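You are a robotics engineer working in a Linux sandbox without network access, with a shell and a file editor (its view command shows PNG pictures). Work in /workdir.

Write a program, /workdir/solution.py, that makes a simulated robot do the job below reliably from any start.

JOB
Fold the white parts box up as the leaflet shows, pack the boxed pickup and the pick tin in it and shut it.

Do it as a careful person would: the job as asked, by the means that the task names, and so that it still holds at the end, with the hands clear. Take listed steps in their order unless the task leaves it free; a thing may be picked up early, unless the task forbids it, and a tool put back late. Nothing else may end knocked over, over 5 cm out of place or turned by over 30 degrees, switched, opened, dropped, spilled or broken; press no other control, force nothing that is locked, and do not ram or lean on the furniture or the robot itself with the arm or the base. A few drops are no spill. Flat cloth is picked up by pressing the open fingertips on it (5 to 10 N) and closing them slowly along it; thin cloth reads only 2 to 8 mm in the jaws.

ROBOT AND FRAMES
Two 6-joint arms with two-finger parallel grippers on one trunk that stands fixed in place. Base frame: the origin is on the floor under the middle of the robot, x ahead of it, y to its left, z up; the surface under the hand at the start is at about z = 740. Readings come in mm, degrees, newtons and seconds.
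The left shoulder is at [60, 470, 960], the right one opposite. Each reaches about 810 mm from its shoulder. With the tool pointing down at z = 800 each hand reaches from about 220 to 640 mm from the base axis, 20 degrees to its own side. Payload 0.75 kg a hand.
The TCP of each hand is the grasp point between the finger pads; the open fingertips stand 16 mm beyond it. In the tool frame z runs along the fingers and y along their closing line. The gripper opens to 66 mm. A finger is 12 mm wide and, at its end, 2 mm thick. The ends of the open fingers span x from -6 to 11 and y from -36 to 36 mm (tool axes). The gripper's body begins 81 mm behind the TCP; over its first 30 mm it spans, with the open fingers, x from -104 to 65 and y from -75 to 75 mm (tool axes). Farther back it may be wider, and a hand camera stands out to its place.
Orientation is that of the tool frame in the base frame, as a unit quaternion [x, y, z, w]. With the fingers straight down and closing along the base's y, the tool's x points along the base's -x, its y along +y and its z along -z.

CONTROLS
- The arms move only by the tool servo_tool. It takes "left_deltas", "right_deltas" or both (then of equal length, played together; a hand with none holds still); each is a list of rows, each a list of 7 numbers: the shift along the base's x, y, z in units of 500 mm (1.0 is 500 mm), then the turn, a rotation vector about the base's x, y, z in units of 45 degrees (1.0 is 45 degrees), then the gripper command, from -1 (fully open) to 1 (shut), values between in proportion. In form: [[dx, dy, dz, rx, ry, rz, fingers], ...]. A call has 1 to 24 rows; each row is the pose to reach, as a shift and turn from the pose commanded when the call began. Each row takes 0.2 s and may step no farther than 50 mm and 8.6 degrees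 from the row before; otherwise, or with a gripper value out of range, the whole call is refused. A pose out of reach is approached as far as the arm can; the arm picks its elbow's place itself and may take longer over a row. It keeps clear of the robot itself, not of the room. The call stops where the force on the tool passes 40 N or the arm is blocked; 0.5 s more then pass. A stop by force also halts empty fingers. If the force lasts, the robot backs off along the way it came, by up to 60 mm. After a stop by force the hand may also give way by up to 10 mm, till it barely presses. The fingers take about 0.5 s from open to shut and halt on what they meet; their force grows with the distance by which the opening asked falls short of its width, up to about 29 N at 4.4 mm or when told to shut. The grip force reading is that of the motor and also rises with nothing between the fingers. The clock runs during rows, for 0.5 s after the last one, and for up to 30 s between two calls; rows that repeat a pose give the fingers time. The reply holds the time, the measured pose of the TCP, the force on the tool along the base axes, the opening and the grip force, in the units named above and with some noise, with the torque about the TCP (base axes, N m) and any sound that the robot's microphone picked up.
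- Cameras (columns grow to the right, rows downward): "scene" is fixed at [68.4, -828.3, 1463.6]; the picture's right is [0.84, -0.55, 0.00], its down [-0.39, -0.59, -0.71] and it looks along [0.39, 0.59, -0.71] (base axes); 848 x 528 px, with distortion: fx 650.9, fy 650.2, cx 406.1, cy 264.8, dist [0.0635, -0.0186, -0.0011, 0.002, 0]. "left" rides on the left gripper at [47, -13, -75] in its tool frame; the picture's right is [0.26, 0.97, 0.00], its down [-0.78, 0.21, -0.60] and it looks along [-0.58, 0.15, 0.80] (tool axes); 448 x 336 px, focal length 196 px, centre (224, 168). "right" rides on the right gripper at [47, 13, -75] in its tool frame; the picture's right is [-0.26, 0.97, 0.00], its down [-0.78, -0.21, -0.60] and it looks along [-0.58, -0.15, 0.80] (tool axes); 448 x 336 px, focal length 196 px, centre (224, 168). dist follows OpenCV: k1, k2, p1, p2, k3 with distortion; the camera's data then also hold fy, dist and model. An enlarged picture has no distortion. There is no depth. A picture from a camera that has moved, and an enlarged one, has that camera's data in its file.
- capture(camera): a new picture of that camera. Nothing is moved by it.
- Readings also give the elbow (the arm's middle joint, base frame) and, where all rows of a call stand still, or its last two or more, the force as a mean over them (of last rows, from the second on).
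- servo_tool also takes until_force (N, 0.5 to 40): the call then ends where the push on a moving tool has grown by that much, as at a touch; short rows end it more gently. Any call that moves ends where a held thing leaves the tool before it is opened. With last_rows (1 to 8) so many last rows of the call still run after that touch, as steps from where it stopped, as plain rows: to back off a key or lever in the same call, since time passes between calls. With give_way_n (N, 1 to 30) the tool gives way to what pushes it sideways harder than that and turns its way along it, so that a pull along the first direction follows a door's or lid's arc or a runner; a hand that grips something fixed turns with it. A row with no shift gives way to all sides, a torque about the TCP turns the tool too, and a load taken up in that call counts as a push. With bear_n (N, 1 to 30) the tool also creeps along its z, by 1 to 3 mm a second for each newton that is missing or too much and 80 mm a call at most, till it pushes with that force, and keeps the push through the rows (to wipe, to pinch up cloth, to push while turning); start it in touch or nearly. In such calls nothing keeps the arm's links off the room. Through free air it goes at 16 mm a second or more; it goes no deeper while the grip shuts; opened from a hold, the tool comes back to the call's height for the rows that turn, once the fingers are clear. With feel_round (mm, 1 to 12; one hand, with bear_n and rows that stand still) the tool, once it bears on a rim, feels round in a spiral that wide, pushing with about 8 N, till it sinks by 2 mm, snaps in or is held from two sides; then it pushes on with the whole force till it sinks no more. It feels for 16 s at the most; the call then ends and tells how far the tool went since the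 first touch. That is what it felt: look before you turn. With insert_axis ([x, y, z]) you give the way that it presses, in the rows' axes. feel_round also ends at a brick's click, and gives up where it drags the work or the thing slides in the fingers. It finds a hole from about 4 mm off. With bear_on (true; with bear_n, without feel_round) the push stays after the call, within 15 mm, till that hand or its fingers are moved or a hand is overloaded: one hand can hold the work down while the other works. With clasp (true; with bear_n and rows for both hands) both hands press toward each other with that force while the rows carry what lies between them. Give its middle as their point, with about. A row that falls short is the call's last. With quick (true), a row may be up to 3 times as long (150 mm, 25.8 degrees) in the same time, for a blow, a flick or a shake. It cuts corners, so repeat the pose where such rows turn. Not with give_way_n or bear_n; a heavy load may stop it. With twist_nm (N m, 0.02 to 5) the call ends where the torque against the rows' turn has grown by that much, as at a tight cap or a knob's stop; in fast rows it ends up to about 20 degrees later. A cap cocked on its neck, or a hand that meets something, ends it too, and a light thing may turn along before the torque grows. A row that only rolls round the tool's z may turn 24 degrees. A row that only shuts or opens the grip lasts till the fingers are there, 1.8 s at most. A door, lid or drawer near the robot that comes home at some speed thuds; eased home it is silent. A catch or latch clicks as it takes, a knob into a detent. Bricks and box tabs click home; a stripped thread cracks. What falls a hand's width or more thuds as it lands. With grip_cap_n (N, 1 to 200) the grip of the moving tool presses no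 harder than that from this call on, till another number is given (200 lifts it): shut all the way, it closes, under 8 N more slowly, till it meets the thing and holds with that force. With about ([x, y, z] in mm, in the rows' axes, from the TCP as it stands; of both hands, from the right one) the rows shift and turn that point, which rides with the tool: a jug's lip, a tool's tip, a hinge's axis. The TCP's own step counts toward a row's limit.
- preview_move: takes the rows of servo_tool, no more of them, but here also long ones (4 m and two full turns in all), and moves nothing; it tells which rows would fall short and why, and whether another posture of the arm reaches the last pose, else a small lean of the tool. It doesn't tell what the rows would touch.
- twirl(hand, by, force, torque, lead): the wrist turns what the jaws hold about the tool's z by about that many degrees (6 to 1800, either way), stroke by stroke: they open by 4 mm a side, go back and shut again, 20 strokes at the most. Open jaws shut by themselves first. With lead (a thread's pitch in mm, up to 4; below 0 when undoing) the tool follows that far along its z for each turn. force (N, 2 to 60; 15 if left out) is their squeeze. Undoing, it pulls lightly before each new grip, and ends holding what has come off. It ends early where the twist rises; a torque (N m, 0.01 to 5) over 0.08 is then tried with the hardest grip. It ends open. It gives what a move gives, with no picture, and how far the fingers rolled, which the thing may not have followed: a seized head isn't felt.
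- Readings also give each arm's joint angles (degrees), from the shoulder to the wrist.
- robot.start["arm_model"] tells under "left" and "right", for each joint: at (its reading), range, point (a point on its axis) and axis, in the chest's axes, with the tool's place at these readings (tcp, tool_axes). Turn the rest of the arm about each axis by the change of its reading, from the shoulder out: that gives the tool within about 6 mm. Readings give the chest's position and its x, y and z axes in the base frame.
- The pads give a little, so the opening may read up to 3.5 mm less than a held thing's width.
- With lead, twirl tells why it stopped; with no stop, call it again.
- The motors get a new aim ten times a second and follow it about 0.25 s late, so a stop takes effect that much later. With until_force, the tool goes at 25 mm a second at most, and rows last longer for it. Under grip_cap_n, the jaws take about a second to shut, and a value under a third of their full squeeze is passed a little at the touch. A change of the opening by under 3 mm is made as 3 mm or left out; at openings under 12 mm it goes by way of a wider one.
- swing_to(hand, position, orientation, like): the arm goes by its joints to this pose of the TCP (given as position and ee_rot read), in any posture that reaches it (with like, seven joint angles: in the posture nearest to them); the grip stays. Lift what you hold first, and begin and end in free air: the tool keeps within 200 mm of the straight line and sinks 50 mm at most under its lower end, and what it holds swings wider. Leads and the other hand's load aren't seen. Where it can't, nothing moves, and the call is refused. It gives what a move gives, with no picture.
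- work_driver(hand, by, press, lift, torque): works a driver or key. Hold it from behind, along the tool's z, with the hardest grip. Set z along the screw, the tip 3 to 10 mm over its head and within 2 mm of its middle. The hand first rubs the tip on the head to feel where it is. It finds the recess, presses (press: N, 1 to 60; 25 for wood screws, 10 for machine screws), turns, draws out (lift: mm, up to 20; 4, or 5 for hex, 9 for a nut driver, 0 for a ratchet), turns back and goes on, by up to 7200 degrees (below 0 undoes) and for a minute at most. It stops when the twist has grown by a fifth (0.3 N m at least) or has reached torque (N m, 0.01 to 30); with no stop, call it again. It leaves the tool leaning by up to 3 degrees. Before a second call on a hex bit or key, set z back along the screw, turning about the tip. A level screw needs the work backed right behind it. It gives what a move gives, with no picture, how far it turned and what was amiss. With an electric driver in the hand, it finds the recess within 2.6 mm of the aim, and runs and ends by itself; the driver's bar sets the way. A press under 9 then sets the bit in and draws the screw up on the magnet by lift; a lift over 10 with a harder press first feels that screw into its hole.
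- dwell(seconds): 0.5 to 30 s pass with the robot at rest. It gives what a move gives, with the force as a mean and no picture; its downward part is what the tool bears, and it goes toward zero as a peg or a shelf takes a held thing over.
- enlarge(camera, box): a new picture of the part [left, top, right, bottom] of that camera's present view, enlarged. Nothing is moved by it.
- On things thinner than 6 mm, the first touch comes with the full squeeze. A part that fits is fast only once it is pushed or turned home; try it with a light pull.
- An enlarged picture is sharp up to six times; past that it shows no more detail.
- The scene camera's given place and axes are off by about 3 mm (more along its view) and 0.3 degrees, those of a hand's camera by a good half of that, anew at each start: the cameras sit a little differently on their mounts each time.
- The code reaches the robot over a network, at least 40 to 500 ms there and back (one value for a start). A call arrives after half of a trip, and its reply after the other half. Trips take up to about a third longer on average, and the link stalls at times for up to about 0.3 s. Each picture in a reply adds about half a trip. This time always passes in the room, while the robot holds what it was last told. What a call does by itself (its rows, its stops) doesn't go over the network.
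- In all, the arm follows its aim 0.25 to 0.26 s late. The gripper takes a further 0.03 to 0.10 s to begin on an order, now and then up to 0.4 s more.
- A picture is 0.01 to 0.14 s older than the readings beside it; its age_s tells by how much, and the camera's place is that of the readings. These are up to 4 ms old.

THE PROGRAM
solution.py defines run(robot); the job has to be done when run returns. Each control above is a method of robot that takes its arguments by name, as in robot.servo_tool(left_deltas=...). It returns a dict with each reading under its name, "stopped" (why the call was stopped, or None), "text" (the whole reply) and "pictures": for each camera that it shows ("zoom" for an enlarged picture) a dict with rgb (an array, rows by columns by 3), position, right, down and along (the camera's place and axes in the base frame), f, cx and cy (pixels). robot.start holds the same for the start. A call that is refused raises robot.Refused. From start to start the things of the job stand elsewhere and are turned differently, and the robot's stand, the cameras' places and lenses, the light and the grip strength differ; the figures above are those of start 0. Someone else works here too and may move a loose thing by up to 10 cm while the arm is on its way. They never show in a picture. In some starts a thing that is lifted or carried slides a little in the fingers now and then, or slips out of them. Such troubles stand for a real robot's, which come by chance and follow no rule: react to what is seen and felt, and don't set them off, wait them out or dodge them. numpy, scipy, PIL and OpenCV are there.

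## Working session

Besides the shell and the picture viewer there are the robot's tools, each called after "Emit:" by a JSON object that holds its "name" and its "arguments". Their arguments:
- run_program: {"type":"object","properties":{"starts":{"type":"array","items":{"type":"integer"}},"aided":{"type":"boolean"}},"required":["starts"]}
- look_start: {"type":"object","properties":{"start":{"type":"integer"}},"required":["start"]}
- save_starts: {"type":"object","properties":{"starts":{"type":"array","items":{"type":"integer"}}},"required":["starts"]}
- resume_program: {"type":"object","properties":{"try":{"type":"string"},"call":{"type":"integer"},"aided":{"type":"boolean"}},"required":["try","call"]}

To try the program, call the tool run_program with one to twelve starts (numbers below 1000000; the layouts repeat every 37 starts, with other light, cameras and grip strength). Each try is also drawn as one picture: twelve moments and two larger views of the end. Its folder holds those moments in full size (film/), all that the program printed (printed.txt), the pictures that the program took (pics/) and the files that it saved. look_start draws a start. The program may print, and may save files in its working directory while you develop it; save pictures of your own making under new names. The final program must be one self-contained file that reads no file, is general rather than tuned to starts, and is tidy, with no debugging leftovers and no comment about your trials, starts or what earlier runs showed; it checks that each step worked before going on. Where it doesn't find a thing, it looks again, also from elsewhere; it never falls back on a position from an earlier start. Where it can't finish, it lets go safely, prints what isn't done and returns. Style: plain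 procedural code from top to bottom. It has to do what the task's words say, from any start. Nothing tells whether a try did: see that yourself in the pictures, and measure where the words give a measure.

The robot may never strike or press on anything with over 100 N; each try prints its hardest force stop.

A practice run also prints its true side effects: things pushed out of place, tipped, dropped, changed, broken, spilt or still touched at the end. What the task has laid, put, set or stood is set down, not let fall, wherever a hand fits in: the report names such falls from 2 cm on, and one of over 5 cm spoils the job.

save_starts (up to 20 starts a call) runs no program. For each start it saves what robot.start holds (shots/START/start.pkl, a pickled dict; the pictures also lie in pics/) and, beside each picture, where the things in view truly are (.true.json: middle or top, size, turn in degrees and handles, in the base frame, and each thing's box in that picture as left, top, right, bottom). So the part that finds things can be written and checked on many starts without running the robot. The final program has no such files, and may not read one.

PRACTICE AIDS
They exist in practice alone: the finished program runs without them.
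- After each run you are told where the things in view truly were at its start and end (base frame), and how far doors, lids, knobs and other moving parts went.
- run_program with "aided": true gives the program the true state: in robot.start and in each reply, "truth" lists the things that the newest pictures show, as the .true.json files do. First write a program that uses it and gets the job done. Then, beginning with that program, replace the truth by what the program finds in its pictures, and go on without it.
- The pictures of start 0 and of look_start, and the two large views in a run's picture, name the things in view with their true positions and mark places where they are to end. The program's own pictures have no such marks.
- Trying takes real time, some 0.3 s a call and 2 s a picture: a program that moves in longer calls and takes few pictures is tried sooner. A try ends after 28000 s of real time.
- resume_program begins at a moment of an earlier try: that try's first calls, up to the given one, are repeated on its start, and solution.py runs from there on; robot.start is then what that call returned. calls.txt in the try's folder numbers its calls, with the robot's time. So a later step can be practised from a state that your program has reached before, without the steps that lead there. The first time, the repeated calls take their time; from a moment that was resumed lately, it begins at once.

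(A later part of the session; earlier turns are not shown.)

```bash
cd /workdir; cat src/c_room.py src/dev.py src/t_exp.py; cat dev/offl.py /tmp/t2.py
```

```text
# ---------------------------------------------------------------- seeing the room

CELL = 3.
PLAN = np.stack(np.broadcast_arrays(np.arange(120, 780, CELL)[:, None], np.arange(-720, 600, CELL), BENCH), -1)


def cells(points):
    """Row and column in the plan of the bench."""
    index = np.round((np.asarray(points)[..., :2] - PLAN[0, 0, :2]) / CELL).astype(int)
    return tuple(np.moveaxis(np.clip(index, 0, np.array(PLAN.shape[:2]) - 1), -1, 0))


def disc(radius):
    return cv2.getStructuringElement(cv2.MORPH_ELLIPSE, (2 * radius + 1,) * 2)


def from_above(picture, image):
    return sample(cv2.GaussianBlur(np.float32(image), (0, 0), .7), np.clip(project(picture, PLAN), -9, 9999))


def onto_bench(eye, points, level=BENCH):
    """Where the rays from an eye through some points meet a level."""
    return eye + (points - eye) * (eye[2] - level) / (eye[2] - points[..., 2:])


def search(picture):
    """Likely places (x, y, turn) of the blank as it is now folded: at first anywhere on the bench, later round where
    it was. Directions are complex numbers here; squared, they match edges whichever side is the brighter."""
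    farthest, most_turn = (160, 40) if 'room' in NOW else (999, 180)
    slope = np.tensordot([1, 1j], np.gradient(cv2.GaussianBlur(from_above(picture, picture['grey']), (0, 0), 1)), 1)
    slope *= cv2.erode(from_above(picture, picture['free']), disc(1)) / np.maximum(np.abs(slope), .02)
    eye, _, frames = view_of(picture, MEAN)
    place, along, out, face = [column[outlined(eye, frames)] for column in edge_points(eye, frames)]
    at, ahead, outside = [onto_bench(eye, place + step, 0) @ [1, 1j, 0] for step in (0, along, out)]
    normal = np.exp(1j * np.angle(1j * (ahead - at)))
    normal *= np.where(((outside - at) / normal).real > 0, -1, 1)
    spins, scores = MEAN[2] + np.arange(-most_turn, most_turn, 2), []
    for spin in np.exp(1j * np.radians(spins)):
        index = tuple(np.clip(np.round(part(at * spin) / CELL).astype(int) + 130, 0, 260) for part in (np.real, np.imag))
        scores.append(0)
        for power, weight in ((1, face[:, 2] > .8), (2, 1)):
            pattern = np.zeros((261, 261), complex)
            np.add.at(pattern, index, weight * (normal * spin) ** power)
            scores[-1] += sum(cv2.filter2D(np.float32(part(slope ** power)), -1, np.float32(part(pattern)),
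                                           borderType=cv2.BORDER_CONSTANT) for part in (np.real, np.imag))
    best, spins, found = np.max(scores, axis=0), spins[np.argmax(scores, axis=0)], []
    best[np.linalg.norm(PLAN[..., :2] - MEAN[:2], axis=2) > farthest] = 0
    for _ in range(12):
        cell = np.unravel_index(best.argmax(), best.shape)
        found.append(np.r_[PLAN[cell][:2], spins[cell]])
        best[np.linalg.norm(PLAN - PLAN[cell], axis=2) < 14] = 0
    return found


def locate(picture, panels):
    """Of the likely places of the blank in a picture, take the one that fits best; False if none fits well."""
    before, spread, fits = MEAN.copy(), COVARIANCE.copy(), []
    for place in search(picture):
        expect(PLACE, place, [30, 30, 5])
        x, _, shown, good = fit_edges(picture, MEAN, panels, 12)
        fits.append((good.sum() / (len(shown) + 20), x[PLACE]))
    share, place = max(fits, key=lambda fit: fit[0])
    log('  locate', picture['camera'], [(round(float(a), 2), b) for a, b in sorted(fits, key=lambda fit: -fit[0])[:3]])  # DEV
    MEAN[:], COVARIANCE[:] = before, spread
    if share > .55:
        expect(PLACE, place, [30, 30, 5])
    return share > .55


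def covered_by(picture, bodies, margin):
    """The cells of the plan that some convex bodies (base frame) hide from a picture's camera."""
    mask = np.zeros(PLAN.shape[:2], np.uint8)
    for body in bodies:
        cv2.fillConvexPoly(mask, cv2.convexHull(np.int32(cells(onto_bench(camera_pose(picture)[0], body))[::-1]).T), 1)
    return cv2.dilate(mask, disc(int(margin / CELL))) > 0


def panel_corners():
    origin, axes = box_pose()
    return [origin + (np.c_[PANELS[name][3], np.zeros(len(PANELS[name][3]))] @ R.T + shift) @ axes.T
            for name, (R, shift) in panel_frames(MEAN[3:17]).items()]


def distance_from(mask):
    """How far each cell of the plan is from a mask; less than nothing inside it."""
    outside, inside = [cv2.distanceTransform(np.uint8(part), cv2.DIST_L2, 5).clip(0, 333) for part in (~mask, mask)]
    return CELL * (outside - inside)


def map_room(picture):
    """Note the bench's front edge, how much bare bench each place has round it, and where the leaflet stands."""
    rgb, visible = from_above(picture, picture['rgb']), from_above(picture, picture['free']) > .99
    own = covered_by(picture, panel_corners() + [item_corners(item, PLACES[item]) for item in PLACES], 12)
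    middle = (np.abs(PLAN[..., :2] - [440, -50]) < [110, 380]).all(2)
    rgb = (rgb + 5) / (np.median(rgb[middle & visible & ~own], axis=0) + 5)
    shade = rgb.mean(2)
    smooth = np.linalg.norm(np.gradient(np.log(cv2.GaussianBlur(shade, (0, 0), .8))), axis=0) < .035
    plain = cv2.morphologyEx(np.uint8(visible & smooth & (np.ptp(rgb, axis=2) < .12 * shade) & ~own), cv2.MORPH_OPEN, disc(2))
    count, labels = cv2.connectedComponents(plain, connectivity=4)
    patches = [labels == k for k in range(1, count)]
    patches = [patch for patch in patches if patch.sum() > 300 and .75 < np.median(shade[patch]) < 1.13]
    bare = np.any([patch for patch in patches if PLAN[patch][:, 0].max() > 330 and PLAN[patch][:, 0].min() < 520], axis=0)
    NOW['edge'] = PLAN[np.argmax(bare.sum(1) > 25), 0, 0] - 2 * CELL
    _, labels, sizes, _ = cv2.connectedComponentsWithStats(np.uint8(~(bare | own & (PLAN[..., 0] > NOW['edge']))))
    NOW['room'] = distance_from((labels > 0) & (sizes[labels, cv2.CC_STAT_AREA] > 25))
    bright = np.uint8(~np.any(patches, axis=0) & ~own & (shade > .9) & (PLAN[..., 0] > 480))
    bright = cv2.morphologyEx(cv2.morphologyEx(bright, cv2.MORPH_CLOSE, disc(2)), cv2.MORPH_OPEN, disc(6))
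    behind = np.zeros_like(bright)
    for outline in cv2.findContours(bright, cv2.RETR_EXTERNAL, cv2.CHAIN_APPROX_SIMPLE)[0]:
        if cv2.contourArea(outline) > 1000:
            cv2.fillConvexPoly(behind, cv2.convexHull(outline), 1)
    NOW['leaflet'] = distance_from(behind > 0)
    show_room(picture, bare, behind > 0)  # DEV


# ---------------------------------------------------------------- seeing the things to pack

ITEMS = {       # colour channel, height, width in the jaws, outline
    'pickup': (2, 21., 45., [(47.5 * a, 22.5 * b) for a in (1, -1) for b in (1, -1)]),
    'tin': (0, 19., 50., [(25 * cos(a), 25 * sin(a)) for a in range(0, 360, 12)])}
PLACES = {}     # x, y, turn and the height of what it stands on, base frame
COMPASS = np.array([(cos(a), sin(a)) for a in range(0, 360, 8)])


def item_corners(item, place):
    _, height, _, outline = ITEMS[item]
    return np.array([(*at, z) for at in outline for z in (0, height)]) @ turn(0, 0, place[2]).T + place[[0, 1, 3]]


def coloured(picture, channel, least):
    """Mask of the pixels that are blue (2) or red (0) by at least some share, whatever the colour of the light."""
    rgb = cv2.GaussianBlur(np.float32(picture['rgb']), (0, 0), .7 if least > .1 else 1.2)
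    light = np.median(rgb[picture['grey'] > .45], axis=0)
    rgb *= 128 / light
    own, green, other = rgb[..., channel], rgb[..., 1], rgb[..., 2 - channel]
    mask = (own - np.maximum(green, other) > 5 + least * own) & (green - other < (1.2 if channel else .45) * (own - green))
    return cv2.morphologyEx(np.uint8(mask), cv2.MORPH_CLOSE, disc(2))


def hulls_in(mask):
    """Convex outlines of a mask's larger patches, singly and in groups, since glare may split a thing."""
    patches = cv2.findContours(mask, cv2.RETR_EXTERNAL, cv2.CHAIN_APPROX_NONE)[0]
    patches = sorted((patch for patch in patches if cv2.contourArea(patch) > 25), key=cv2.contourArea, reverse=True)
    groups = [[patch] for patch in patches] + [group for count in (2, 3) for group in itertools.combinations(patches[:5], count)]
    hulls = [(cv2.convexHull(np.vstack(group)), sum(map(cv2.contourArea, group))) for group in groups]
    return [np.float64(hull[:, 0]) for hull, area in hulls if 120 < cv2.contourArea(hull) < 6 * area]


def fit_item(picture, item, outline):
    """The place at which an item fills an outline of pixels, and the mean miss in mm; None if it cannot."""
    eye, R = camera_pose(picture)
    height = ITEMS[item][1]
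    ray = R @ [*((outline.mean(0) - [picture['cx'], picture['cy']]) / picture['f']), 1]
    if ray[2] > -.2:
        return None
    middle = onto_bench(eye, eye + ray, BENCH + height)
    origin, axes = box_pose()
    level = BENCH + 2 * HALF_CARD * (np.abs((middle - origin) @ axes)[:2] < 80).all()
    scale = (middle - eye) @ R[:, 2] / picture['f']
    reach = outline @ COMPASS.T
    clear = sample(picture['open'], (outline[reach.argmax(0)] + 3 * COMPASS)[None])[0] > .99

    def misses(x):
        model = project(picture, item_corners(item, np.r_[x[:3], level])) @ COMPASS.T
        return np.r_[((model.max(0) + x[3] - reach.max(0)) * scale)[clear], 2 * x[3]]

    if clear.mean() < .55:
        return None
    fit = min((least_squares(misses, [*middle[:2], spin, 0], loss='soft_l1', max_nfev=25)
               for spin in ((0, 60, 120) if item == 'pickup' else (0,))), key=lambda fit: fit.cost)
    return np.r_[fit.x[:3], level], np.abs(fit.fun).mean()


def see_item(picture, item):
    """Find an item in a picture, by ever paler colours till it fits well, and note its place."""
    fits = []
    for least in (.14, .08, .04, .01):
        if not any(miss < .8 for _, miss in fits):
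            found = [fit_item(picture, item, hull) for hull in hulls_in(coloured(picture, ITEMS[item][0], least))]
            fits += [fit for fit in found if fit and fit[1] < 1.4 and NOW['edge'] + 10 < fit[0][0] < 720 and abs(fit[0][1]) < 450]
    fits.sort(key=lambda fit: fit[1])
    show_item(picture, item, fits[:2])  # DEV
    if fits:
        PLACES[item] = fits[0][0]
    return bool(fits)

import pickle, time
from PIL import Image
np.set_printoptions(precision=1,suppress=True,linewidth=220)
DEV=dict(truth={},n=0,fresh=set(),seen=set())
def log(*a):
    with open('log.txt','a') as f: print(*a,file=f)
TRUE={'left side':'far side','right side':'near side','left front ear':'far front ear','right front ear':'near front ear','left back ear':'far back ear','right back ear':'near back ear','front wall':'front','wall top':'top','inner wall':'inner','back wall':'back','lid':'lid','left lid wing':'far wing','right lid wing':'near wing','lid flap':'flap'}
SHORT=dict(zip(TRUE.values(),'Sf Sn Eff Efn Ebf Ebn F T I B L Wf Wn P'.split()))
def note(r):
    DEV['calls']=DEV.get('calls',0)+1
    if 'truth' in r: DEV['fresh']=set()
    if 'left_position' in r: DEV['seen']=set()
    for t in r.get('truth',[]):
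        k=t['name'].replace('white parts box ',''); k=TRUE.get(k,k); DEV['truth'][k]=t; DEV['fresh'].add(k); DEV['seen'].add(k)
    if r.get('stopped'): log('   STOP',r['stopped'][:200])
    if 'left_position' in r:
        for h in HANDS:
            f=np.array(r[h+'_wrist_force'])
            if np.linalg.norm(f)>33: log(f'   force {h} #{DEV["calls"]}',f)
        for l in r['text'].split('\n'):
            if l.strip() and not l.startswith(('left_','right_','time','chest','left joints','right joints','stop','truth')): log('   >>',l[:250])
def truth():
    T=DEV['truth']
    if 'white parts box' not in T: return ''
    b=T['white parts box']
    return ' '.join(f"{v}={T[k]['now']:.0f}" for k,v in SHORT.items() if k in DEV['fresh'] and abs(T[k]['now'])>0.5)+(f" box={b['centre'][0]:.0f},{b['centre'][1]:.0f},{b['centre'][2]:.0f},{(b['yaw']%360)-180:.0f} t{b['tilt']}" if 'white parts box' in DEV['fresh'] else '')
def belief():
    sd=np.sqrt(np.diag(COVARIANCE))
    return ' '.join(f"{v}={angle(k):.0f}"+(f"~{sd[FOLD[k]]:.0f}" if sd[FOLD[k]]>1.5 else '') for k,v in SHORT.items() if abs(angle(k))>1)+f" box={MEAN[0]:.1f},{MEAN[1]:.1f},{MEAN[2]:.1f}"
def rep(tag,hand,tip=None):
    tip=tip_of() if tip is None else tip
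    p,R=tool_in_box(hand,tip); o,ax=box_pose(); p0,R0=forward(hand,ARMS[hand]['q'])[:2]; r=NOW['reply']
    log(f"{tag} {hand[0]} #{DEV.get('calls')} tip={p} miss={p-(p0+R0@tip-o)@ax} F={np.round(np.array(r[hand+'_wrist_force'])@ax).astype(int)} w={opening(hand)}/{r[hand+'_grip_force']} |",changes())
def keep(name,im):
    DEV['n']+=1; Image.fromarray(im).save(f"s{DEV['n']:03d}_{name}.png")
def overlay(c,x,shown,good):
    k=2 if c['rgb'].shape[1]<500 else 1; im=cv2.resize(np.ascontiguousarray(c['rgb']),None,fx=k,fy=k,interpolation=cv2.INTER_CUBIC)
    if len(shown):
        eye,R,fr=view_of(c,x); at=pixels(c,(edge_points(eye,fr)[0][shown]-eye)@R)
        for p,g in zip(at,good): cv2.circle(im,tuple(int(v) for v in np.round((p+.5)*k-.5)),1,(0,255,0) if g else (255,0,0),-1)
    return im
def show_fit(c,x,shown,good,moved):
    DEV.setdefault('fits',[]).append(f"{c['camera'][0]}{good.sum()}/{len(shown)}")
    if DEV.get('offline'): DEV.setdefault('ims',[]).append((c,x.copy(),shown,good))
def keep_look(pictures,moved,unsure):
    DEV['fits']=[]; DEV['before']=MEAN.copy()
    if DEV.get('offline'): return
    DEV['n']+=1
    pickle.dump(([dict((k,v) for k,v in c.items() if k not in('grey','free','open')) for c in pictures],moved,unsure,MEAN.copy(),COVARIANCE.copy(),NOW['mount'],dict(DEV['truth']),set(DEV['seen']),{h:np.r_[joints(h),opening(h)] for h in HANDS}),open(f"p{DEV['n']:03d}.pkl",'wb'))
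def done_look(fits,unsure):
    T=DEV['truth']; errs={k:angle(k)-T[k]['now'] for k in CREASES if k in DEV['seen']}
    out=f"  look{DEV['n']} {'' if fits else 'NOFIT '}{' '.join(DEV['fits'])} "+' '.join(f"{SHORT[k]}={angle(k):.0f}~{doubt(k):.0f}"+(f"({T[k]['now']:.0f})" if k in T else '') for k in CREASES if k in unsure or abs(errs.get(k,0))>4)
    if 'white parts box' in T: out+=f" box={MEAN[:3]} off={MEAN[:3]-true_place()}"
    bad=[k for k in errs if abs(errs[k])>5]
    if bad and fits: out+=' BAD'
    if DEV.get('assist') and not DEV.get('offline'):
        for k in bad: expect(FOLD[k],T[k]['now'],1.5)
    log(out); DEV['seen']=set()
def snap(name,at=(0,0,0),half=150):
    o,ax=box_pose(); c=photo('scene',o+ax@np.array(at,float),half); keep(name,c['rgb']); return c
def from_truth():
    note(NOW['robot'].start); DEV['calls']=0; b=DEV['truth']['white parts box']; MEAN[:3]=b['centre'][0],b['centre'][1],b['yaw']%360-180
import os
def checkpoint(name):
    pickle.dump((MEAN.copy(),COVARIANCE.copy(),ARMS,{k:v for k,v in NOW.items() if k!='robot'},DEV,PLACES),open(f"cp_{name}_{DEV['calls']}.pkl",'wb')); log(f"CHECKPOINT {name} call {DEV['calls']}")
def restore(robot,run,name):
    import glob
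    files=glob.glob(f'/workdir/runs/{run}*/cp_{name}*.pkl'); t=getattr(robot,'start',{}).get('time')
    cps=[pickle.load(open(f,'rb')) for f in files]
    k=int(np.argmin([abs(c[3]['reply']['time']-t) for c in cps])) if t is not None and len(cps)>1 else 0
    log('RESTORE',files[k],t,cps[k][3]['reply']['time'])
    m,c,a,n,d,pl=cps[k]; MEAN[:]=m; COVARIANCE[:]=c; ARMS.update(a); NOW.update(n,robot=robot); DEV.update(d); PLACES.update(pl)
def felt(hand,tip):
    q=joints(hand); qc=inverse(hand,*ARMS[hand]['command'])+MEAN[ERRORS[hand][:6]]; sag,fr=sag_and_friction(hand,q,ARMS[hand]['torque'])
    lead=qc+sag+ARMS[hand]['sag']-q-fr*ARMS[hand]['way']; p,R,ax,pts=forward(hand,q); J=np.cross(ax,p+R@tip-pts)/1000
    w=1/(STIFFNESS*(fr+.08)); return np.linalg.lstsq(J*w[:,None],lead*STIFFNESS*w,rcond=None)[0]@box_pose()[1]
def true_place():
    b=DEV['truth']['white parts box']; return np.array([b['centre'][0],b['centre'][1],b['yaw']%360-180.])
def probe(hand,poses):
    p0,R0=ARMS[hand]['command']
    r=NOW['robot'].preview_move(**{hand+'_deltas':[[*map(float,(p-p0)/500),*map(float,turn_of(R@R0.T)/45),-1.] for p,R in poses]}); DEV['calls']+=1
    return r['text']
def show_room(c,bare,behind):
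    im=from_above(c,c['rgb']); im[bare]=im[bare]*.7+[0,70,0]; im[behind]=im[behind]*.6+[100,0,0]; im[cells([NOW['edge'],0])[0]]=255,255,0
    keep('room',np.uint8(im[::-1,::-1].clip(0,255))); log('  edge',NOW['edge'])
def item_truth(item):
    t=DEV['truth'].get({'pickup':'boxed pickup','tin':'pick tin'}[item]); return None if t is None else np.r_[t['centre'],t['yaw'],t['tilt']]
def show_item(c,item,fits):
    log(f"  see {item} {c['camera'][0]}",[(p[:3],round(float(m),1)) for p,m in fits],'||',item_truth(item))
    if not DEV.get('offline'):
        DEV['n']+=1; pickle.dump((dict((k,v) for k,v in c.items() if k not in('grey','free','open')),MEAN.copy(),item,NOW['mount'],dict(DEV['truth'])),open(f"i{DEV['n']:03d}.pkl",'wb'))
def changes():
    T=DEV['truth']; last=DEV.setdefault('last',{}); out=[]
    for k,v in SHORT.items():
        if k in T and abs(T[k]['now']-last.get(k,0))>(.7 if k in('front','far side','near side') else 1.5): last[k]=T[k]['now']; out.append(f"{v}={last[k]:.0f}")
    if 'white parts box' in T:
        p=np.r_[true_place(),T['white parts box']['tilt']]
        if np.abs(p-last.get('box',0)).max()>1.5: last['box']=p; out.append('box=%.0f,%.0f,%.0f t%.0f'%tuple(p))
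    return ' '.join(out)

def fine(tag,hand='left'):
    T=DEV['truth']
    if 'white parts box' not in T: return
    b=T['white parts box']; r=NOW['reply']; p,R=tool_in_box(hand,tip_of())
    log(tag,f"tip={p} lean={np.degrees(np.arcsin(-R[1,2])):.1f} F={np.round(np.array(r[hand+'_wrist_force'])@box_pose()[1])} w={opening(hand)}/{r[hand+'_grip_force']}",' '.join(f"{SHORT[k]}={T[k]['now']:.1f}" for k in ('front','top','inner') if k in T),b['centre'],b['tilt'])

def doubt(crease):
    return np.sqrt(COVARIANCE[FOLD[crease], FOLD[crease]])
whole_job=run
def run(robot):
    DEV.update(most=4); note(robot.start); DEV['calls']=0
    whole_job(robot)
import sys,os,pickle,json,time,glob,cv2,numpy as np
from PIL import Image
sys.path.insert(0,'/workdir'); os.makedirs('/tmp/rt',exist_ok=True); os.chdir('/tmp/rt')
os.system('cd /workdir; cat src/[a-s]_*.py src/dev.py > /tmp/rt/soldev.py'); sys.path.insert(0,'/tmp/rt')
import soldev as S
S.DEV['offline']=True; LOG=[]; S.log=lambda *a:LOG.append(a)
M,C=S.MEAN.copy(),S.COVARIANCE.copy()
class Rb: pass
def load(f):
    d=json.load(open(f.replace('.png','.json'))); d['rgb']=np.array(Image.open(f).convert('RGB')); return d
def setup(s,f):
    r=Rb(); r.start=pickle.load(open(f'/workdir/shots/{s if os.path.exists(f"/workdir/shots/{s}") else s%37}/start.pkl','rb')); S.MEAN[:]=M; S.COVARIANCE[:]=C; S.PLACES.clear(); S.NOW.clear()
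    S.start_up(r); rep=dict(r.start)
    for h in S.HANDS:
        S.choose_parking(h); p,R=S.forward(h,S.ARMS[h]['parked'])[:2]; rep[h+'_position']=p; rep[h+'_ee_rot']=S.Rotation.from_matrix(R).as_quat()
    S.NOW['reply']=rep
    for h in S.HANDS: S.settle(h)
    pic=S.prepare(load(f),'scene'); assert S.locate(pic,list(S.PANELS)); S.look([pic])
    for it in S.ITEMS: S.see_item(pic,it)
    S.map_room(pic); return pic
def room_image(pic):
    im=S.from_above(pic,pic['rgb']); b=S.NOW['room']>0; im[b]=im[b]*.7+[0,70,0]; l=S.NOW['leaflet']<0; im[l]=im[l]*.6+[100,0,0]; im[S.cells([S.NOW['edge'],0])[0]]=255,255,0
    return cv2.resize(np.uint8(im[::-1,::-1].clip(0,255)),None,fx=1.8,fy=1.8)
exec(open('/workdir/dev/offl.py').read())
pic=setup(34,'/workdir/runs/077_start34/pics/053_scene.png')
# leaflet slope check
for sl in (.25,.36,.5):
    n=np.array([np.cos(np.radians(12)),np.sin(np.radians(12))]); print(sl,S.project(pic,np.array([[*(np.array([461,-88])+n*sl*265),1005],[*(np.array([549,-499])+n*sl*265),1005]])).round().tolist())
im=pic['rgb'].copy(); Image.fromarray(im).save('/tmp/m0.png')
class Got(Exception): pass
def ch(hand,options,poses_of,frames=None,least=0.):
    raise Got(S.easiest(hand,options,poses_of,frames)[0])
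S.choose=ch
def state(**k):
    S.MEAN[3:17]=0
    for a,b in k.items(): S.MEAN[S.FOLD[a.replace('_',' ')]]=b
ears=lambda f,n:dict(far_side=88,near_side=88,far_front_ear=f,far_back_ear=f,near_front_ear=n,near_back_ear=n)
box=dict(ears(90,90),front=90,top=90,inner=90)
ops={'far bite0':(dict(near_side=80),lambda:S.bite('right','far side',0,147,0)),
'far bite40':(dict(near_side=80,far_side=40),lambda:S.bite('right','far side',40,147,0)),
'near bite0':({},lambda:S.bite('right','near side',0,147,0)),
'far press':(dict(near_side=88,far_side=72),lambda:S.press_side('right','far',155)),
'near press':(dict(near_side=72),lambda:S.press_side('right','near',155)),
'fb ear':(ears(-26,-26),lambda:S.fold_ear('right','far','back')),
'ff ear':(ears(-26,-26),lambda:S.fold_ear('left','far','front')),
'nb ear':(ears(90,-26),lambda:S.fold_ear('right','near','back')),
'nf ear':(ears(90,-26),lambda:S.fold_ear('left','near','front')),
'far wing':(box,lambda:S.bite('right','far wing',0,168,0)),
'near wing':(box,lambda:S.bite('right','near wing',0,168,0))}
xs=(296,314,332,350,362,374,386)
print(xs)
for name,(st,f) in ops.items():
    out=''
    for y in (-95,-35,-5):
        row=[]
        for x in xs:
            state(**st); S.MEAN[:3]=x,y,0
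            try: f()
            except Got as g: row.append(int(g.args[0]))
        out+=f' y{y}:'+','.join(map(str,row))
    print(name.ljust(10),out)
```

```bash
cd /workdir; grep -n "STEP close_front" runs/077_start32/log.txt runs/077_start60/log.txt; cat runs/077_start32/printed.txt runs/077_start60/printed.txt; ls runs/077_start32 | head -30
```

```text
close_front: the inner wall does not come up
close_front: the front wall does not stay bent
close_front: the front wall does not stay bent
close_front: the front wall does not stay bent
Not done: close front, raise wings and flap, pack, shut
raise_sides: the box is not where it was
close_front: the tabs do not click home
close_front: the left hand was stopped on its way
close_front: the left hand was stopped on its way
close_front: the left hand was stopped on its way
Not done: close front, raise wings and flap, pack, shut
calls.txt
film
film.png
pics
printed.txt
solution.pygrep: runs/077_start32/log.txt: No such file or directory
grep: runs/077_start60/log.txt: No such file or directory
```

```bash
cd /workdir; cat src/g_pack.py src/h_lid.py
```

```text
# ---------------------------------------------------------------- moving the things to pack

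def find_item(item):
    """Look from the scene camera, then from over where the item was last seen, then all over the bench."""
    spots = [PLACES[item][:2]] if item in PLACES else []
    spots += [(x, y) for y in (150, -50, 330) for x in (380, 270, 490)]
    for picture in views(*[('left', x, y) for x, y in spots]):
        if see_item(picture, item):
            return
    raise Failed(f'the {item} is nowhere to be seen')


def grasp(place, lean, gap, up=0.):
    """The left hand's pose for an item at a place; the jaws close across the place's direction."""
    point = in_box([place[0], place[1], place[3] + 12.5 + 4 * abs(sin(lean)) + up])
    return point, turn(0, 0, place[2] - MEAN[2]) @ turn(0, lean, 0) @ DOWN, tip_of() - [0, 0, 7], gap


def room_round(item, place, points):
    """The least room, from all but the item itself, at some points (along, across, up) of a place."""
    points = np.array(points, float) @ turn(0, 0, place[2]).T + place[[0, 1, 3]]
    room = np.minimum(NOW['room'][cells(points)], card_distance(in_box(points), panel_frames(MEAN[3:17]))).min()
    for other in set(PLACES) - {item}:
        outline = cv2.convexHull(np.float32(item_corners(other, PLACES[other])[:, :2]))
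        room = min(room, *(-cv2.pointPolygonTest(outline, tuple(point[:2]), True) for point in points))
    return room


def finger_room(item, place):
    return room_round(item, place, [(0, side * across, up) for side in (1, -1) for across, up in ((37, 18), (45, 30))])


def body_room(item, place):
    outline = np.array(ITEMS[item][3])
    points = outline[::3] if item == 'tin' else outline[0] * list(itertools.product(np.linspace(-1, 1, 7), (-1, 0, 1)))
    return room_round(item, place, [(*at, 24) for at in points] + [(0, 0, 24)])


def carry_height():
    """How high an item is lifted: no higher than the walls need."""
    return 76. if angle('far side') > 5 else 34.


def ways_to_take(item):
    x, y, spin, level = PLACES[item]
    return [np.array([x, y, yaw, level]) for yaw in (range(0, 360, 20) if item == 'tin' else (spin, spin + 180))]


def plan_carry(item, goals):
    """The lean of the hand, its direction at the item and the place, of some (cost, place), that go best together."""
    takes = [(max(0, 16 - finger_room(item, take)) + abs((take[2] + 230) % 360 - 180) / 90, take) for take in ways_to_take(item)]
    goals = [(cost, place + [0, 0, half, 0]) for cost, place in goals for half in (0, 180)]
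    plans = []
    for lean in (0, 12, -12, 24, -24, 36, -36):
        def poses(place):
            return [grasp(place, lean, FULL, up) for up in ((0, carry_height()) if place[3] > BENCH else (0,))]

        (first, take), (second, goal) = easiest('left', takes, poses), easiest('left', goals, poses)
        if min(first, second) > 0:
            plans.append((min(first, second, 14) - abs(lean) / 4 + min(finger_room(item, take), 12), lean, take, goal))
    if not plans:
        raise Failed(f'the {item} is out of reach')
    log(f'  carry {item}', max(plans, key=lambda plan: plan[0]))  # DEV
    return max(plans, key=lambda plan: plan[0])[1:]


def spot_item(item, place, lean):
    """Look at an item from over a place, and from beside that if it glares or a finger hides it."""
    for offset, up in (((0, 0), 70), ((-30, 25), 90), ((-45, -20), 120)):
        point, R, tip, gap = grasp(place + [*offset, 0, 0], lean, FULL, up)
        fly('left', above('left', point, R, tip, 0), R, tip, gap)
        if see_item(photo('left'), item):
            return
    find_item(item)


def holding(item):
    return ARMS['left']['gap'] == 0 and abs(opening('left') - ITEMS[item][2]) < 5


def stays_at(item, take):
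    """Whether an item was last seen at about a place, which is then made exact."""
    shift, spin = PLACES[item] - take, (PLACES[item][2] - take[2] + 90) % 180 - 90
    shift[2] = spin if item == 'pickup' else 0
    take += shift
    return np.linalg.norm(shift) < 16


def pick_up(item, take, lean):
    """Close the jaws on an item, with a last look from close by; False if it is gone from its place."""
    spot_item(item, take, lean)
    if not stays_at(item, take):
        return False
    gap = ITEMS[item][2] + 10 if finger_room(item, take) < 3 or take[3] > BENCH else FULL
    fly('left', *grasp(take, lean, gap, 30), height=60)
    if see_item(photo('left'), item) and not stays_at(item, take):
        return False
    glide('left', line('left', *grasp(take, lean, gap), pace=7, after=line('left', *grasp(take, lean, gap, 24))))
    play({'left': line('left', *grasp(take, lean, 0), least=7)}, grip_cap_n=20)
    rep(f'took {item}', 'left', grasp(take, lean, 0)[2])  # DEV
    if holding(item):
        glide('left', line('left', *grasp(take, lean, 0, 20), pace=7))
    return holding(item)


def move_over(goal, lean):
    """Lift what the hand holds and carry it, level, to over a place."""
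    point, R, tip, _ = grasp(goal, lean, 0, carry_height())
    start, axes = tool_in_box('left', tip)
    plan = line('left', above('left', start, axes, tip, point[2]), axes, tip, 0, pace=15)
    change = solve('left', above('left', point, R, tip, 0), R, tip) - plan[-1][0]
    spin = np.degrees(np.arctan2(axes[:, 1] @ np.cross(R[:, 1], UP), axes[:, 1] @ R[:, 1]))
    spin += 360 * round((change[0] - change[5] - spin) / 360)
    for left in np.linspace(1, 0, 9)[1:]:
        via, turned = point + left * (start - point) * [1, 1, 0], turn(0, 0, -left * spin) @ R
        plan = line('left', above('left', via, turned, tip, 0), turned, tip, 0, pace=22, after=plan)
    glide('left', plan)


def set_down(item, goal, lean):
    """Lower an item at a place till it bears; False if it is lost on the way or comes down on something."""
    point, R, tip, _ = grasp(goal, lean, 0)
    move_over(goal, lean)
    if goal[3] > BENCH:
        watch('left')
    glide('left', line('left', point + 14 * UP, R, tip, 0, pace=12))
    plan = line('left', point - UP, R, tip, 0, pace=4)
    done = holding(item) and play({'left': line('left', point - UP, R, tip, 0, -2 * UP, after=plan)})
    rep('set', 'left', tip)  # DEV
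    if holding(item) and tool_in_box('left', tip)[0][2] > point[2] + 6.5:
        log('  comes down on something')  # DEV
        if goal[3] == BENCH:
            NOW['room'] = np.minimum(NOW['room'], np.linalg.norm(PLAN[..., :2] - goal[:2], axis=2) - 20)
        return False
    return done


def carry(item, places):
    """Take an item from above and set it down at one of some places; False if it moves or slips away."""
    lean, take, goal = plan_carry(item, places(item))
    try:
        done = pick_up(item, take, lean) and set_down(item, goal, lean)
    except Failed as trouble:
        print(f'carrying the {item}: {trouble}')
        log('  carry:', trouble)  # DEV
        done = False
    if holding(item) and not done:
        set_down(item, take, lean)
    point, R = tool_in_box('left', tip_of())
    play({'left': line('left', point, R, tip_of(), max(opening('left'), ITEMS[item][2] + 9), least=4)})
    play({'left': rise('left', 90)})
    if done:
        spot_item(item, goal, lean)
    else:
        find_item(item)
        find_blank()
    return done


def packed(item):
    corners = in_box(item_corners(item, PLACES[item]))
    return (np.abs(corners[:, 0]) < 76).all() and (np.abs(corners[:, 1] + 8) < 72).all() and angle('front') > 80


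def in_the_way(item, place, margin=0.):
    x, y = item_corners(item, place).T[:2] - [[work_x()], [margin]]
    return ((y < 110) & (x < 170 + margin) | (y < 182) & (np.abs(x) < 125 + margin)).any()


def free_places(item):
    """The roomiest places, with a cost, on the bench to the left of the work."""
    places = []
    for x, y, yaw in itertools.product(range(270, 610, 12), range(140, 400, 7), (0, 90)):
        place = np.array([x, y, yaw, BENCH], float)
        if x > NOW['edge'] + 55 and NOW['room'][cells(place)] > 10 and not in_the_way(item, place, 5):
            reach = max(0, np.linalg.norm(place[:2] - SHOULDER['left'][:2]) - 540)
            room = 2 * min(body_room(item, place), 12) + min(finger_room(item, place), 12)
            places.append((abs(y - 235) / 15 + abs(x - PLACES[item][0]) / 60 + reach / 4 - room, place))
    return sorted(places, key=lambda pair: pair[0])[:30]


def clear_way():
    """Stand the things to pack aside, if they lie where the blank is to be folded."""
    for item in ITEMS:
        find_item(item)
    for _ in range(12):
        blocking = [item for item in ('tin', 'pickup') if in_the_way(item, PLACES[item])]
        if not blocking:
            return
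        carry(blocking[0], free_places)
    raise Failed('the things to pack stay in the way')


def places_inside(item):
    """The roomiest places, with a cost, on the box's floor; the pickup goes along one side."""
    origin, axes = box_pose()
    spots = itertools.product((-36, 36), (-8,), (90,))
    if item == 'tin':
        spots = itertools.product((-40, 0, 40), (-42, -25, -8, 10, 26), (0, 90))
    places = [np.r_[(origin + axes @ [u, v, 0])[:2], MEAN[2] + yaw, BENCH + 2 * HALF_CARD] for u, v, yaw in spots]
    return sorted(((-min(body_room(item, place), 16) - min(finger_room(item, place), 16), place) for place in places),
                  key=lambda pair: pair[0])[:6]


def pack():
    """Set both things in the box. One that is far off is first brought nearer; one that fell in is set down anew."""
    for item in ITEMS:
        find_item(item)
        for _ in range(8):
            if not packed(item):
                find_blank()
                bring_to(PACKING)
                far = np.linalg.norm(PLACES[item][:2] - SHOULDER['left'][:2]) > 620 and PLACES[item][3] == BENCH
                laid = carry(item, free_places if far else places_inside)
                if not laid and packed(item) and max(finger_room(item, take) for take in ways_to_take(item)) > 2:
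                    carry(item, places_inside)
        if not packed(item):
            raise Failed(f'the {item} is not in the box')

# ---------------------------------------------------------------- shutting the lid

def hold_contents(hand):
    """The closed fingertips press on the packed pickup, so that the rear of the box does not rise with the lid."""
    point = in_box(item_corners('pickup', PLACES['pickup'])[1::2].mean(0))
    options = [(cost + abs(np.degrees(np.arccos(-R[2, 2])) - 36) / 2, R) for cost, R in postures(hand, point)]
    R = choose(hand, options, lambda R: [(point, R, tip_of(), 0)], frames_with(back=75, lid=25))
    touch_down(hand, point, R, lowest_tip(R), 0, 11)
    rep('  hold', hand)  # DEV


def hold_front_wall(hand):
    """The ends of the open fingers press on the outer edge of the front wall, leaning away from the lid's path."""
    point = np.array([0, 80.5, 54.5])
    options = [(abs(lean - 48) / 2, turn(-lean, 0, 0) @ turn(0, 0, yaw) @ DOWN) for lean in (42, 48, 54) for yaw in (90, -90)]
    R = choose(hand, options, lambda R: [(point, R, tip_of(), FULL)], frames_with(back=90, lid=56))
    for _ in range(3):
        touch_down(hand, point, R, lowest_tip(R), FULL, 11)
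        follow(hand, [(point, R, lowest_tip(R), FULL, -14 * UP - 2.5 * FRONTWARD)])
        _, forward_by, height = tool_in_box(hand, lowest_tip(R))[0]
        if forward_by > 76.5 and height > 45:
            return
        lift_off(hand)
    raise Failed(f'the {hand} hand slips off the front wall')


def raise_lid(hand):
    """Take the flap by its faces and swing the lid up, pulled straight so that the back wall's crease gives."""
    now = np.array([angle('back'), angle('lid'), angle('flap')])
    goal = np.array([min(74, 137 - now[2]), 10, now[2] - 12])

    def pose(option, part, gap, pull=0., away=0.):
        back, lid, flap = now + part * (goal - now)
        frames = frames_with(back=back, lid=lid, flap=flap)
        axes, shift = frames['flap']
        R = leaning(-FRONTWARD, option[0], 90 - back - lid - flap, option[1])
        return axes @ [0, -303 - away, 0] + shift, R, tip_of(), gap, -pull * frames['lid'][0][:, 1]

    option = choose(hand, SIDEWAYS, lambda option: [pose(option, part, 30)[:4] for part in (0, .25, .5, .75, 1)])
    fly(hand, *pose(option, 0, 36, 0, 40)[:4], check=True)
    follow(hand, [pose(option, 0, 36, 0, 12), pose(option, 0, 28), pose(option, 0, 0)], grip_cap_n=14)
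    if play({hand: through(hand, [pose(option, part, 0, 3) for part in np.r_[1:8, 6:2:-1] / 7], 10)}):
        play({hand: through(hand, [pose(option, 3 / 7, 44)], 10)})
    point, R = tool_in_box(hand, tip_of())
    play({hand: line(hand, above(hand, point - 70 * R[:, 2], R, tip_of(), 0), R, tip_of(), 44, pace=14)})
    measure(hand, back=(-2, 32, 56), lid=(-8, 0, max(28, now[1])), flap=(20, now[2] - 3, now[2] + 8))


def push_lid_over(hand):
    """One fingertip pushes the lid over from behind, and the other comes to back the rear wall."""
    def pose(option, back, lid, along, force=0., off=0.):
        axes, shift = frames_with(back=back, lid=lid)['lid']
        point = axes @ [0, -134 - along, -HALF_CARD] + shift - off * FRONTWARD
        across, up = point[1] + 83.1, point[2] - 30
        if back < 90:
            lean, gap = 52, np.interp(back, [45, 75], [0, FULL]) * (along > 20)
        else:
            lean, gap = min(55, np.degrees(np.arctan2(up, across))), min(FULL, np.hypot(up, across))
        return point, leaning(-FRONTWARD, option[0], lean, option[1]), tip_of(gap, option[0]), gap, force * axes[:, 2]

    now = angle('back'), angle('lid')
    stages = [(35, 18, 124, .5), (50, 22, 115, .7), (64, 25, 90, 1), (78, 28, 62, 1.3), (90, 32, 46, 2), (90, 44, 42, 2)]
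    stages = [stage for stage in stages if sum(stage[:2]) > sum(now) + 10]
    if now[0] < 80 and now[1] > 30:      # bent any further, the lid would set its wings on the ears: push at its crease
        stages = [(back, now[1], 4, 3) for back in (60, 70, 80, 89) if back > now[0]] + [(90, now[1], 18, 1)]
    stages.append((90, max(56, now[1]), 42, 2))
    along = min(128, stages[0][2] + 10)
    stages = [(*now, along, 0, 45), (*now, along, 0, 10)] + stages
    option = choose(hand, SIDEWAYS, lambda option: [pose(option, *stage)[:4] for stage in stages[::2] + stages[-1:]],
                    frames_with(back=90, lid=90))
    fly(hand, *pose(option, *stages[0])[:4], height=150)
    follow(hand, [pose(option, *stage) for stage in stages[1:]])
    point, _, tip = pose(option, *stages[-1])[:3]
    reached = tool_in_box(hand, tip)[0]
    if np.linalg.norm(reached - point) > 15 or reached[2] > point[2] + 8:
        raise Failed('the lid does not go over')
    expect([FOLD['back'], FOLD['lid']], [90.5, 92 - np.degrees(np.arctan2(reached[2] - 53.9, reached[1] + 81.6))], 1.5)


def tuck_flap(hand):
    """One fingertip bends the flap under and the other bears on the lid; they bring it down and press it home."""
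    def tuck(option, lid, flap, along, force=0., off=0., wide=False):
        frames = frames_with(back=90, lid=lid, flap=flap)
        axes, shift = frames['flap']
        point = axes @ [0, -287 - along, -HALF_CARD - off] + shift
        corner = axes @ [0, -287, 0] + shift - point
        across, top = unit([0, -1, 1]), -frames['lid'][0][:, 2]
        gap = 46 if wide else max(corner @ across + 3, (corner @ top + 2.5) / (across @ top))
        return point, leaning(FRONTWARD, option[0], 45, option[1]), tip_of(gap, -option[0]), gap, force * axes[:, 2]

    def press(option, lid, lean, gap, force=0.):
        axes, shift = frames_with(back=90, lid=lid)['lid']
        point = axes @ [0, -270, -HALF_CARD] + shift
        return point, leaning(FRONTWARD, option[0], lean, option[1]), tip_of(gap, option[0]), gap, force * axes[:, 2]

    def reach(pose):
        follow(hand, [pose])
        if np.linalg.norm(tool_in_box(hand, pose[2])[0] - pose[0]) > 10:
            raise Failed('the flap does not go in')

    option = choose(hand, SIDEWAYS, lambda option: [tuck(option, 54, 110, 28)[:4], tuck(option, 82, 110, 15)[:4],
                                                    press(option, 90, 10, FULL)[:4]], least=-8)
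    lift_off(hand)
    point, R = tuck(option, 54, angle('flap'), 28, 0, 25, True)[:2]
    way = [(115, 78, tool_in_box(hand, tip_of())[1]), (150, 95, R), (140, point[2] + 10, R)]
    glide(hand, through(hand, [(np.array([0., v, z]), axes, tip_of(), 0, NO_PUSH) for v, z, axes in way], 14))
    if not look([close_up(), photo(hand)], 6) or angle('back') + angle('lid') < 133:
        raise Failed('the lid does not go over')
    lid, fold = angle('back') + angle('lid') - 89, angle('flap')
    follow(hand, [tuck(option, lid, fold, 28, 0, 25, True)])
    follow(hand, [tuck(option, lid, flap, 28, 2, 0, True) for flap in np.linspace(fold, 111, 4)[1:]])
    follow(hand, [tuck(option, lid, 111, 28, 2), tuck(option, max(62, lid), 110, 27, 2)])
    for _ in range(4):      # the box slides back till the other hand bears it
        before = MEAN[:2].copy()
        reach(tuck(option, 67, 110, 26, 2))
        expect([FOLD['back'], FOLD['lid'], FOLD['flap']], [88, 69, 105], [2, 4, 8])
        look([close_up(), photo(hand)], 6, {'lid': (60, 76), 'flap': (76, 124)})
        if np.linalg.norm(MEAN[:2] - before) < 3:
            break
    for lid, along in ((71, 25), (76, 21), (82, 15)):
        reach(tuck(option, lid, 110, along, 2))
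    way = [press(option, *stage) for stage in ((81, 25, 28), (81, 10, 32), (82, 10, FULL), (86, 10, FULL, 2), (90, 10, FULL, 4))]
    follow(hand, way)
    expect([FOLD['back'], FOLD['lid'], FOLD['flap']], [88, 93, 87], 1.5)
    NOW['tucked'] = tool_in_box(hand, way[-1][2])[0][2] < 54      # only with its flap inside does the lid sink between the walls


def contents_show():
    """Whether the colours of the packed things show from over the box."""
    origin, axes = box_pose()
    picture = view_from('left', np.array([-30., 100, 210])) or view_from('left', np.array([-60., 140, 210]))
    if not picture:
        raise Failed('the left hand cannot look at the lid')
    park('left')
    region = np.zeros(picture['grey'].shape, np.uint8)
    corners = origin + np.array([(-100, -100, 20), (100, -100, 20), (100, 110, 20), (-100, 110, 20)]) @ axes.T
    cv2.fillConvexPoly(region, np.int32(project(picture, corners)), 1)
    log('  contents', [int((coloured(picture, ITEMS[item][0], .1) & region).sum()) for item in ITEMS]); keep('contents', picture['rgb'])  # DEV
    return any((coloured(picture, ITEMS[item][0], .1) & region).sum() > 300 for item in ITEMS)


def lid_is_slack():
    """Whether the back wall still lies, or its crease is less broken than the lid's, which would then take all the fold."""
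    return angle('back') < max(12, min(angle('lid') - 5, 22))


def close_lid():
    if lid_is_slack():
        hold_contents('left')
        for _ in range(3):
            if lid_is_slack():
                raise_lid('right')
        lift_off('left')
    if lid_is_slack():
        raise Failed('the lid does not come up')
    hold_front_wall('left')
    checkpoint('raised')  # DEV
    NOW['tucked'] = False
    try:
        push_lid_over('right')
        tuck_flap('left')
    except Failed as trouble:
        print(f'closing the lid: {trouble}')
        log('  closing:', trouble)  # DEV
    let_go()


def shut():
    """Close the lid, and see that it does not spring open again."""
    if angle('back') + angle('lid') < 12:
        bring_to(LID_WORK)
    if angle('back') + angle('lid') < 172:
        close_lid()
    if contents_show():
        expect([FOLD['back'], FOLD['lid']], [44, 22], 5)
        raise Failed('the lid does not stay shut')
    if not NOW['tucked']:
        raise Failed('the lid is down, but its flap is not tucked in')
```

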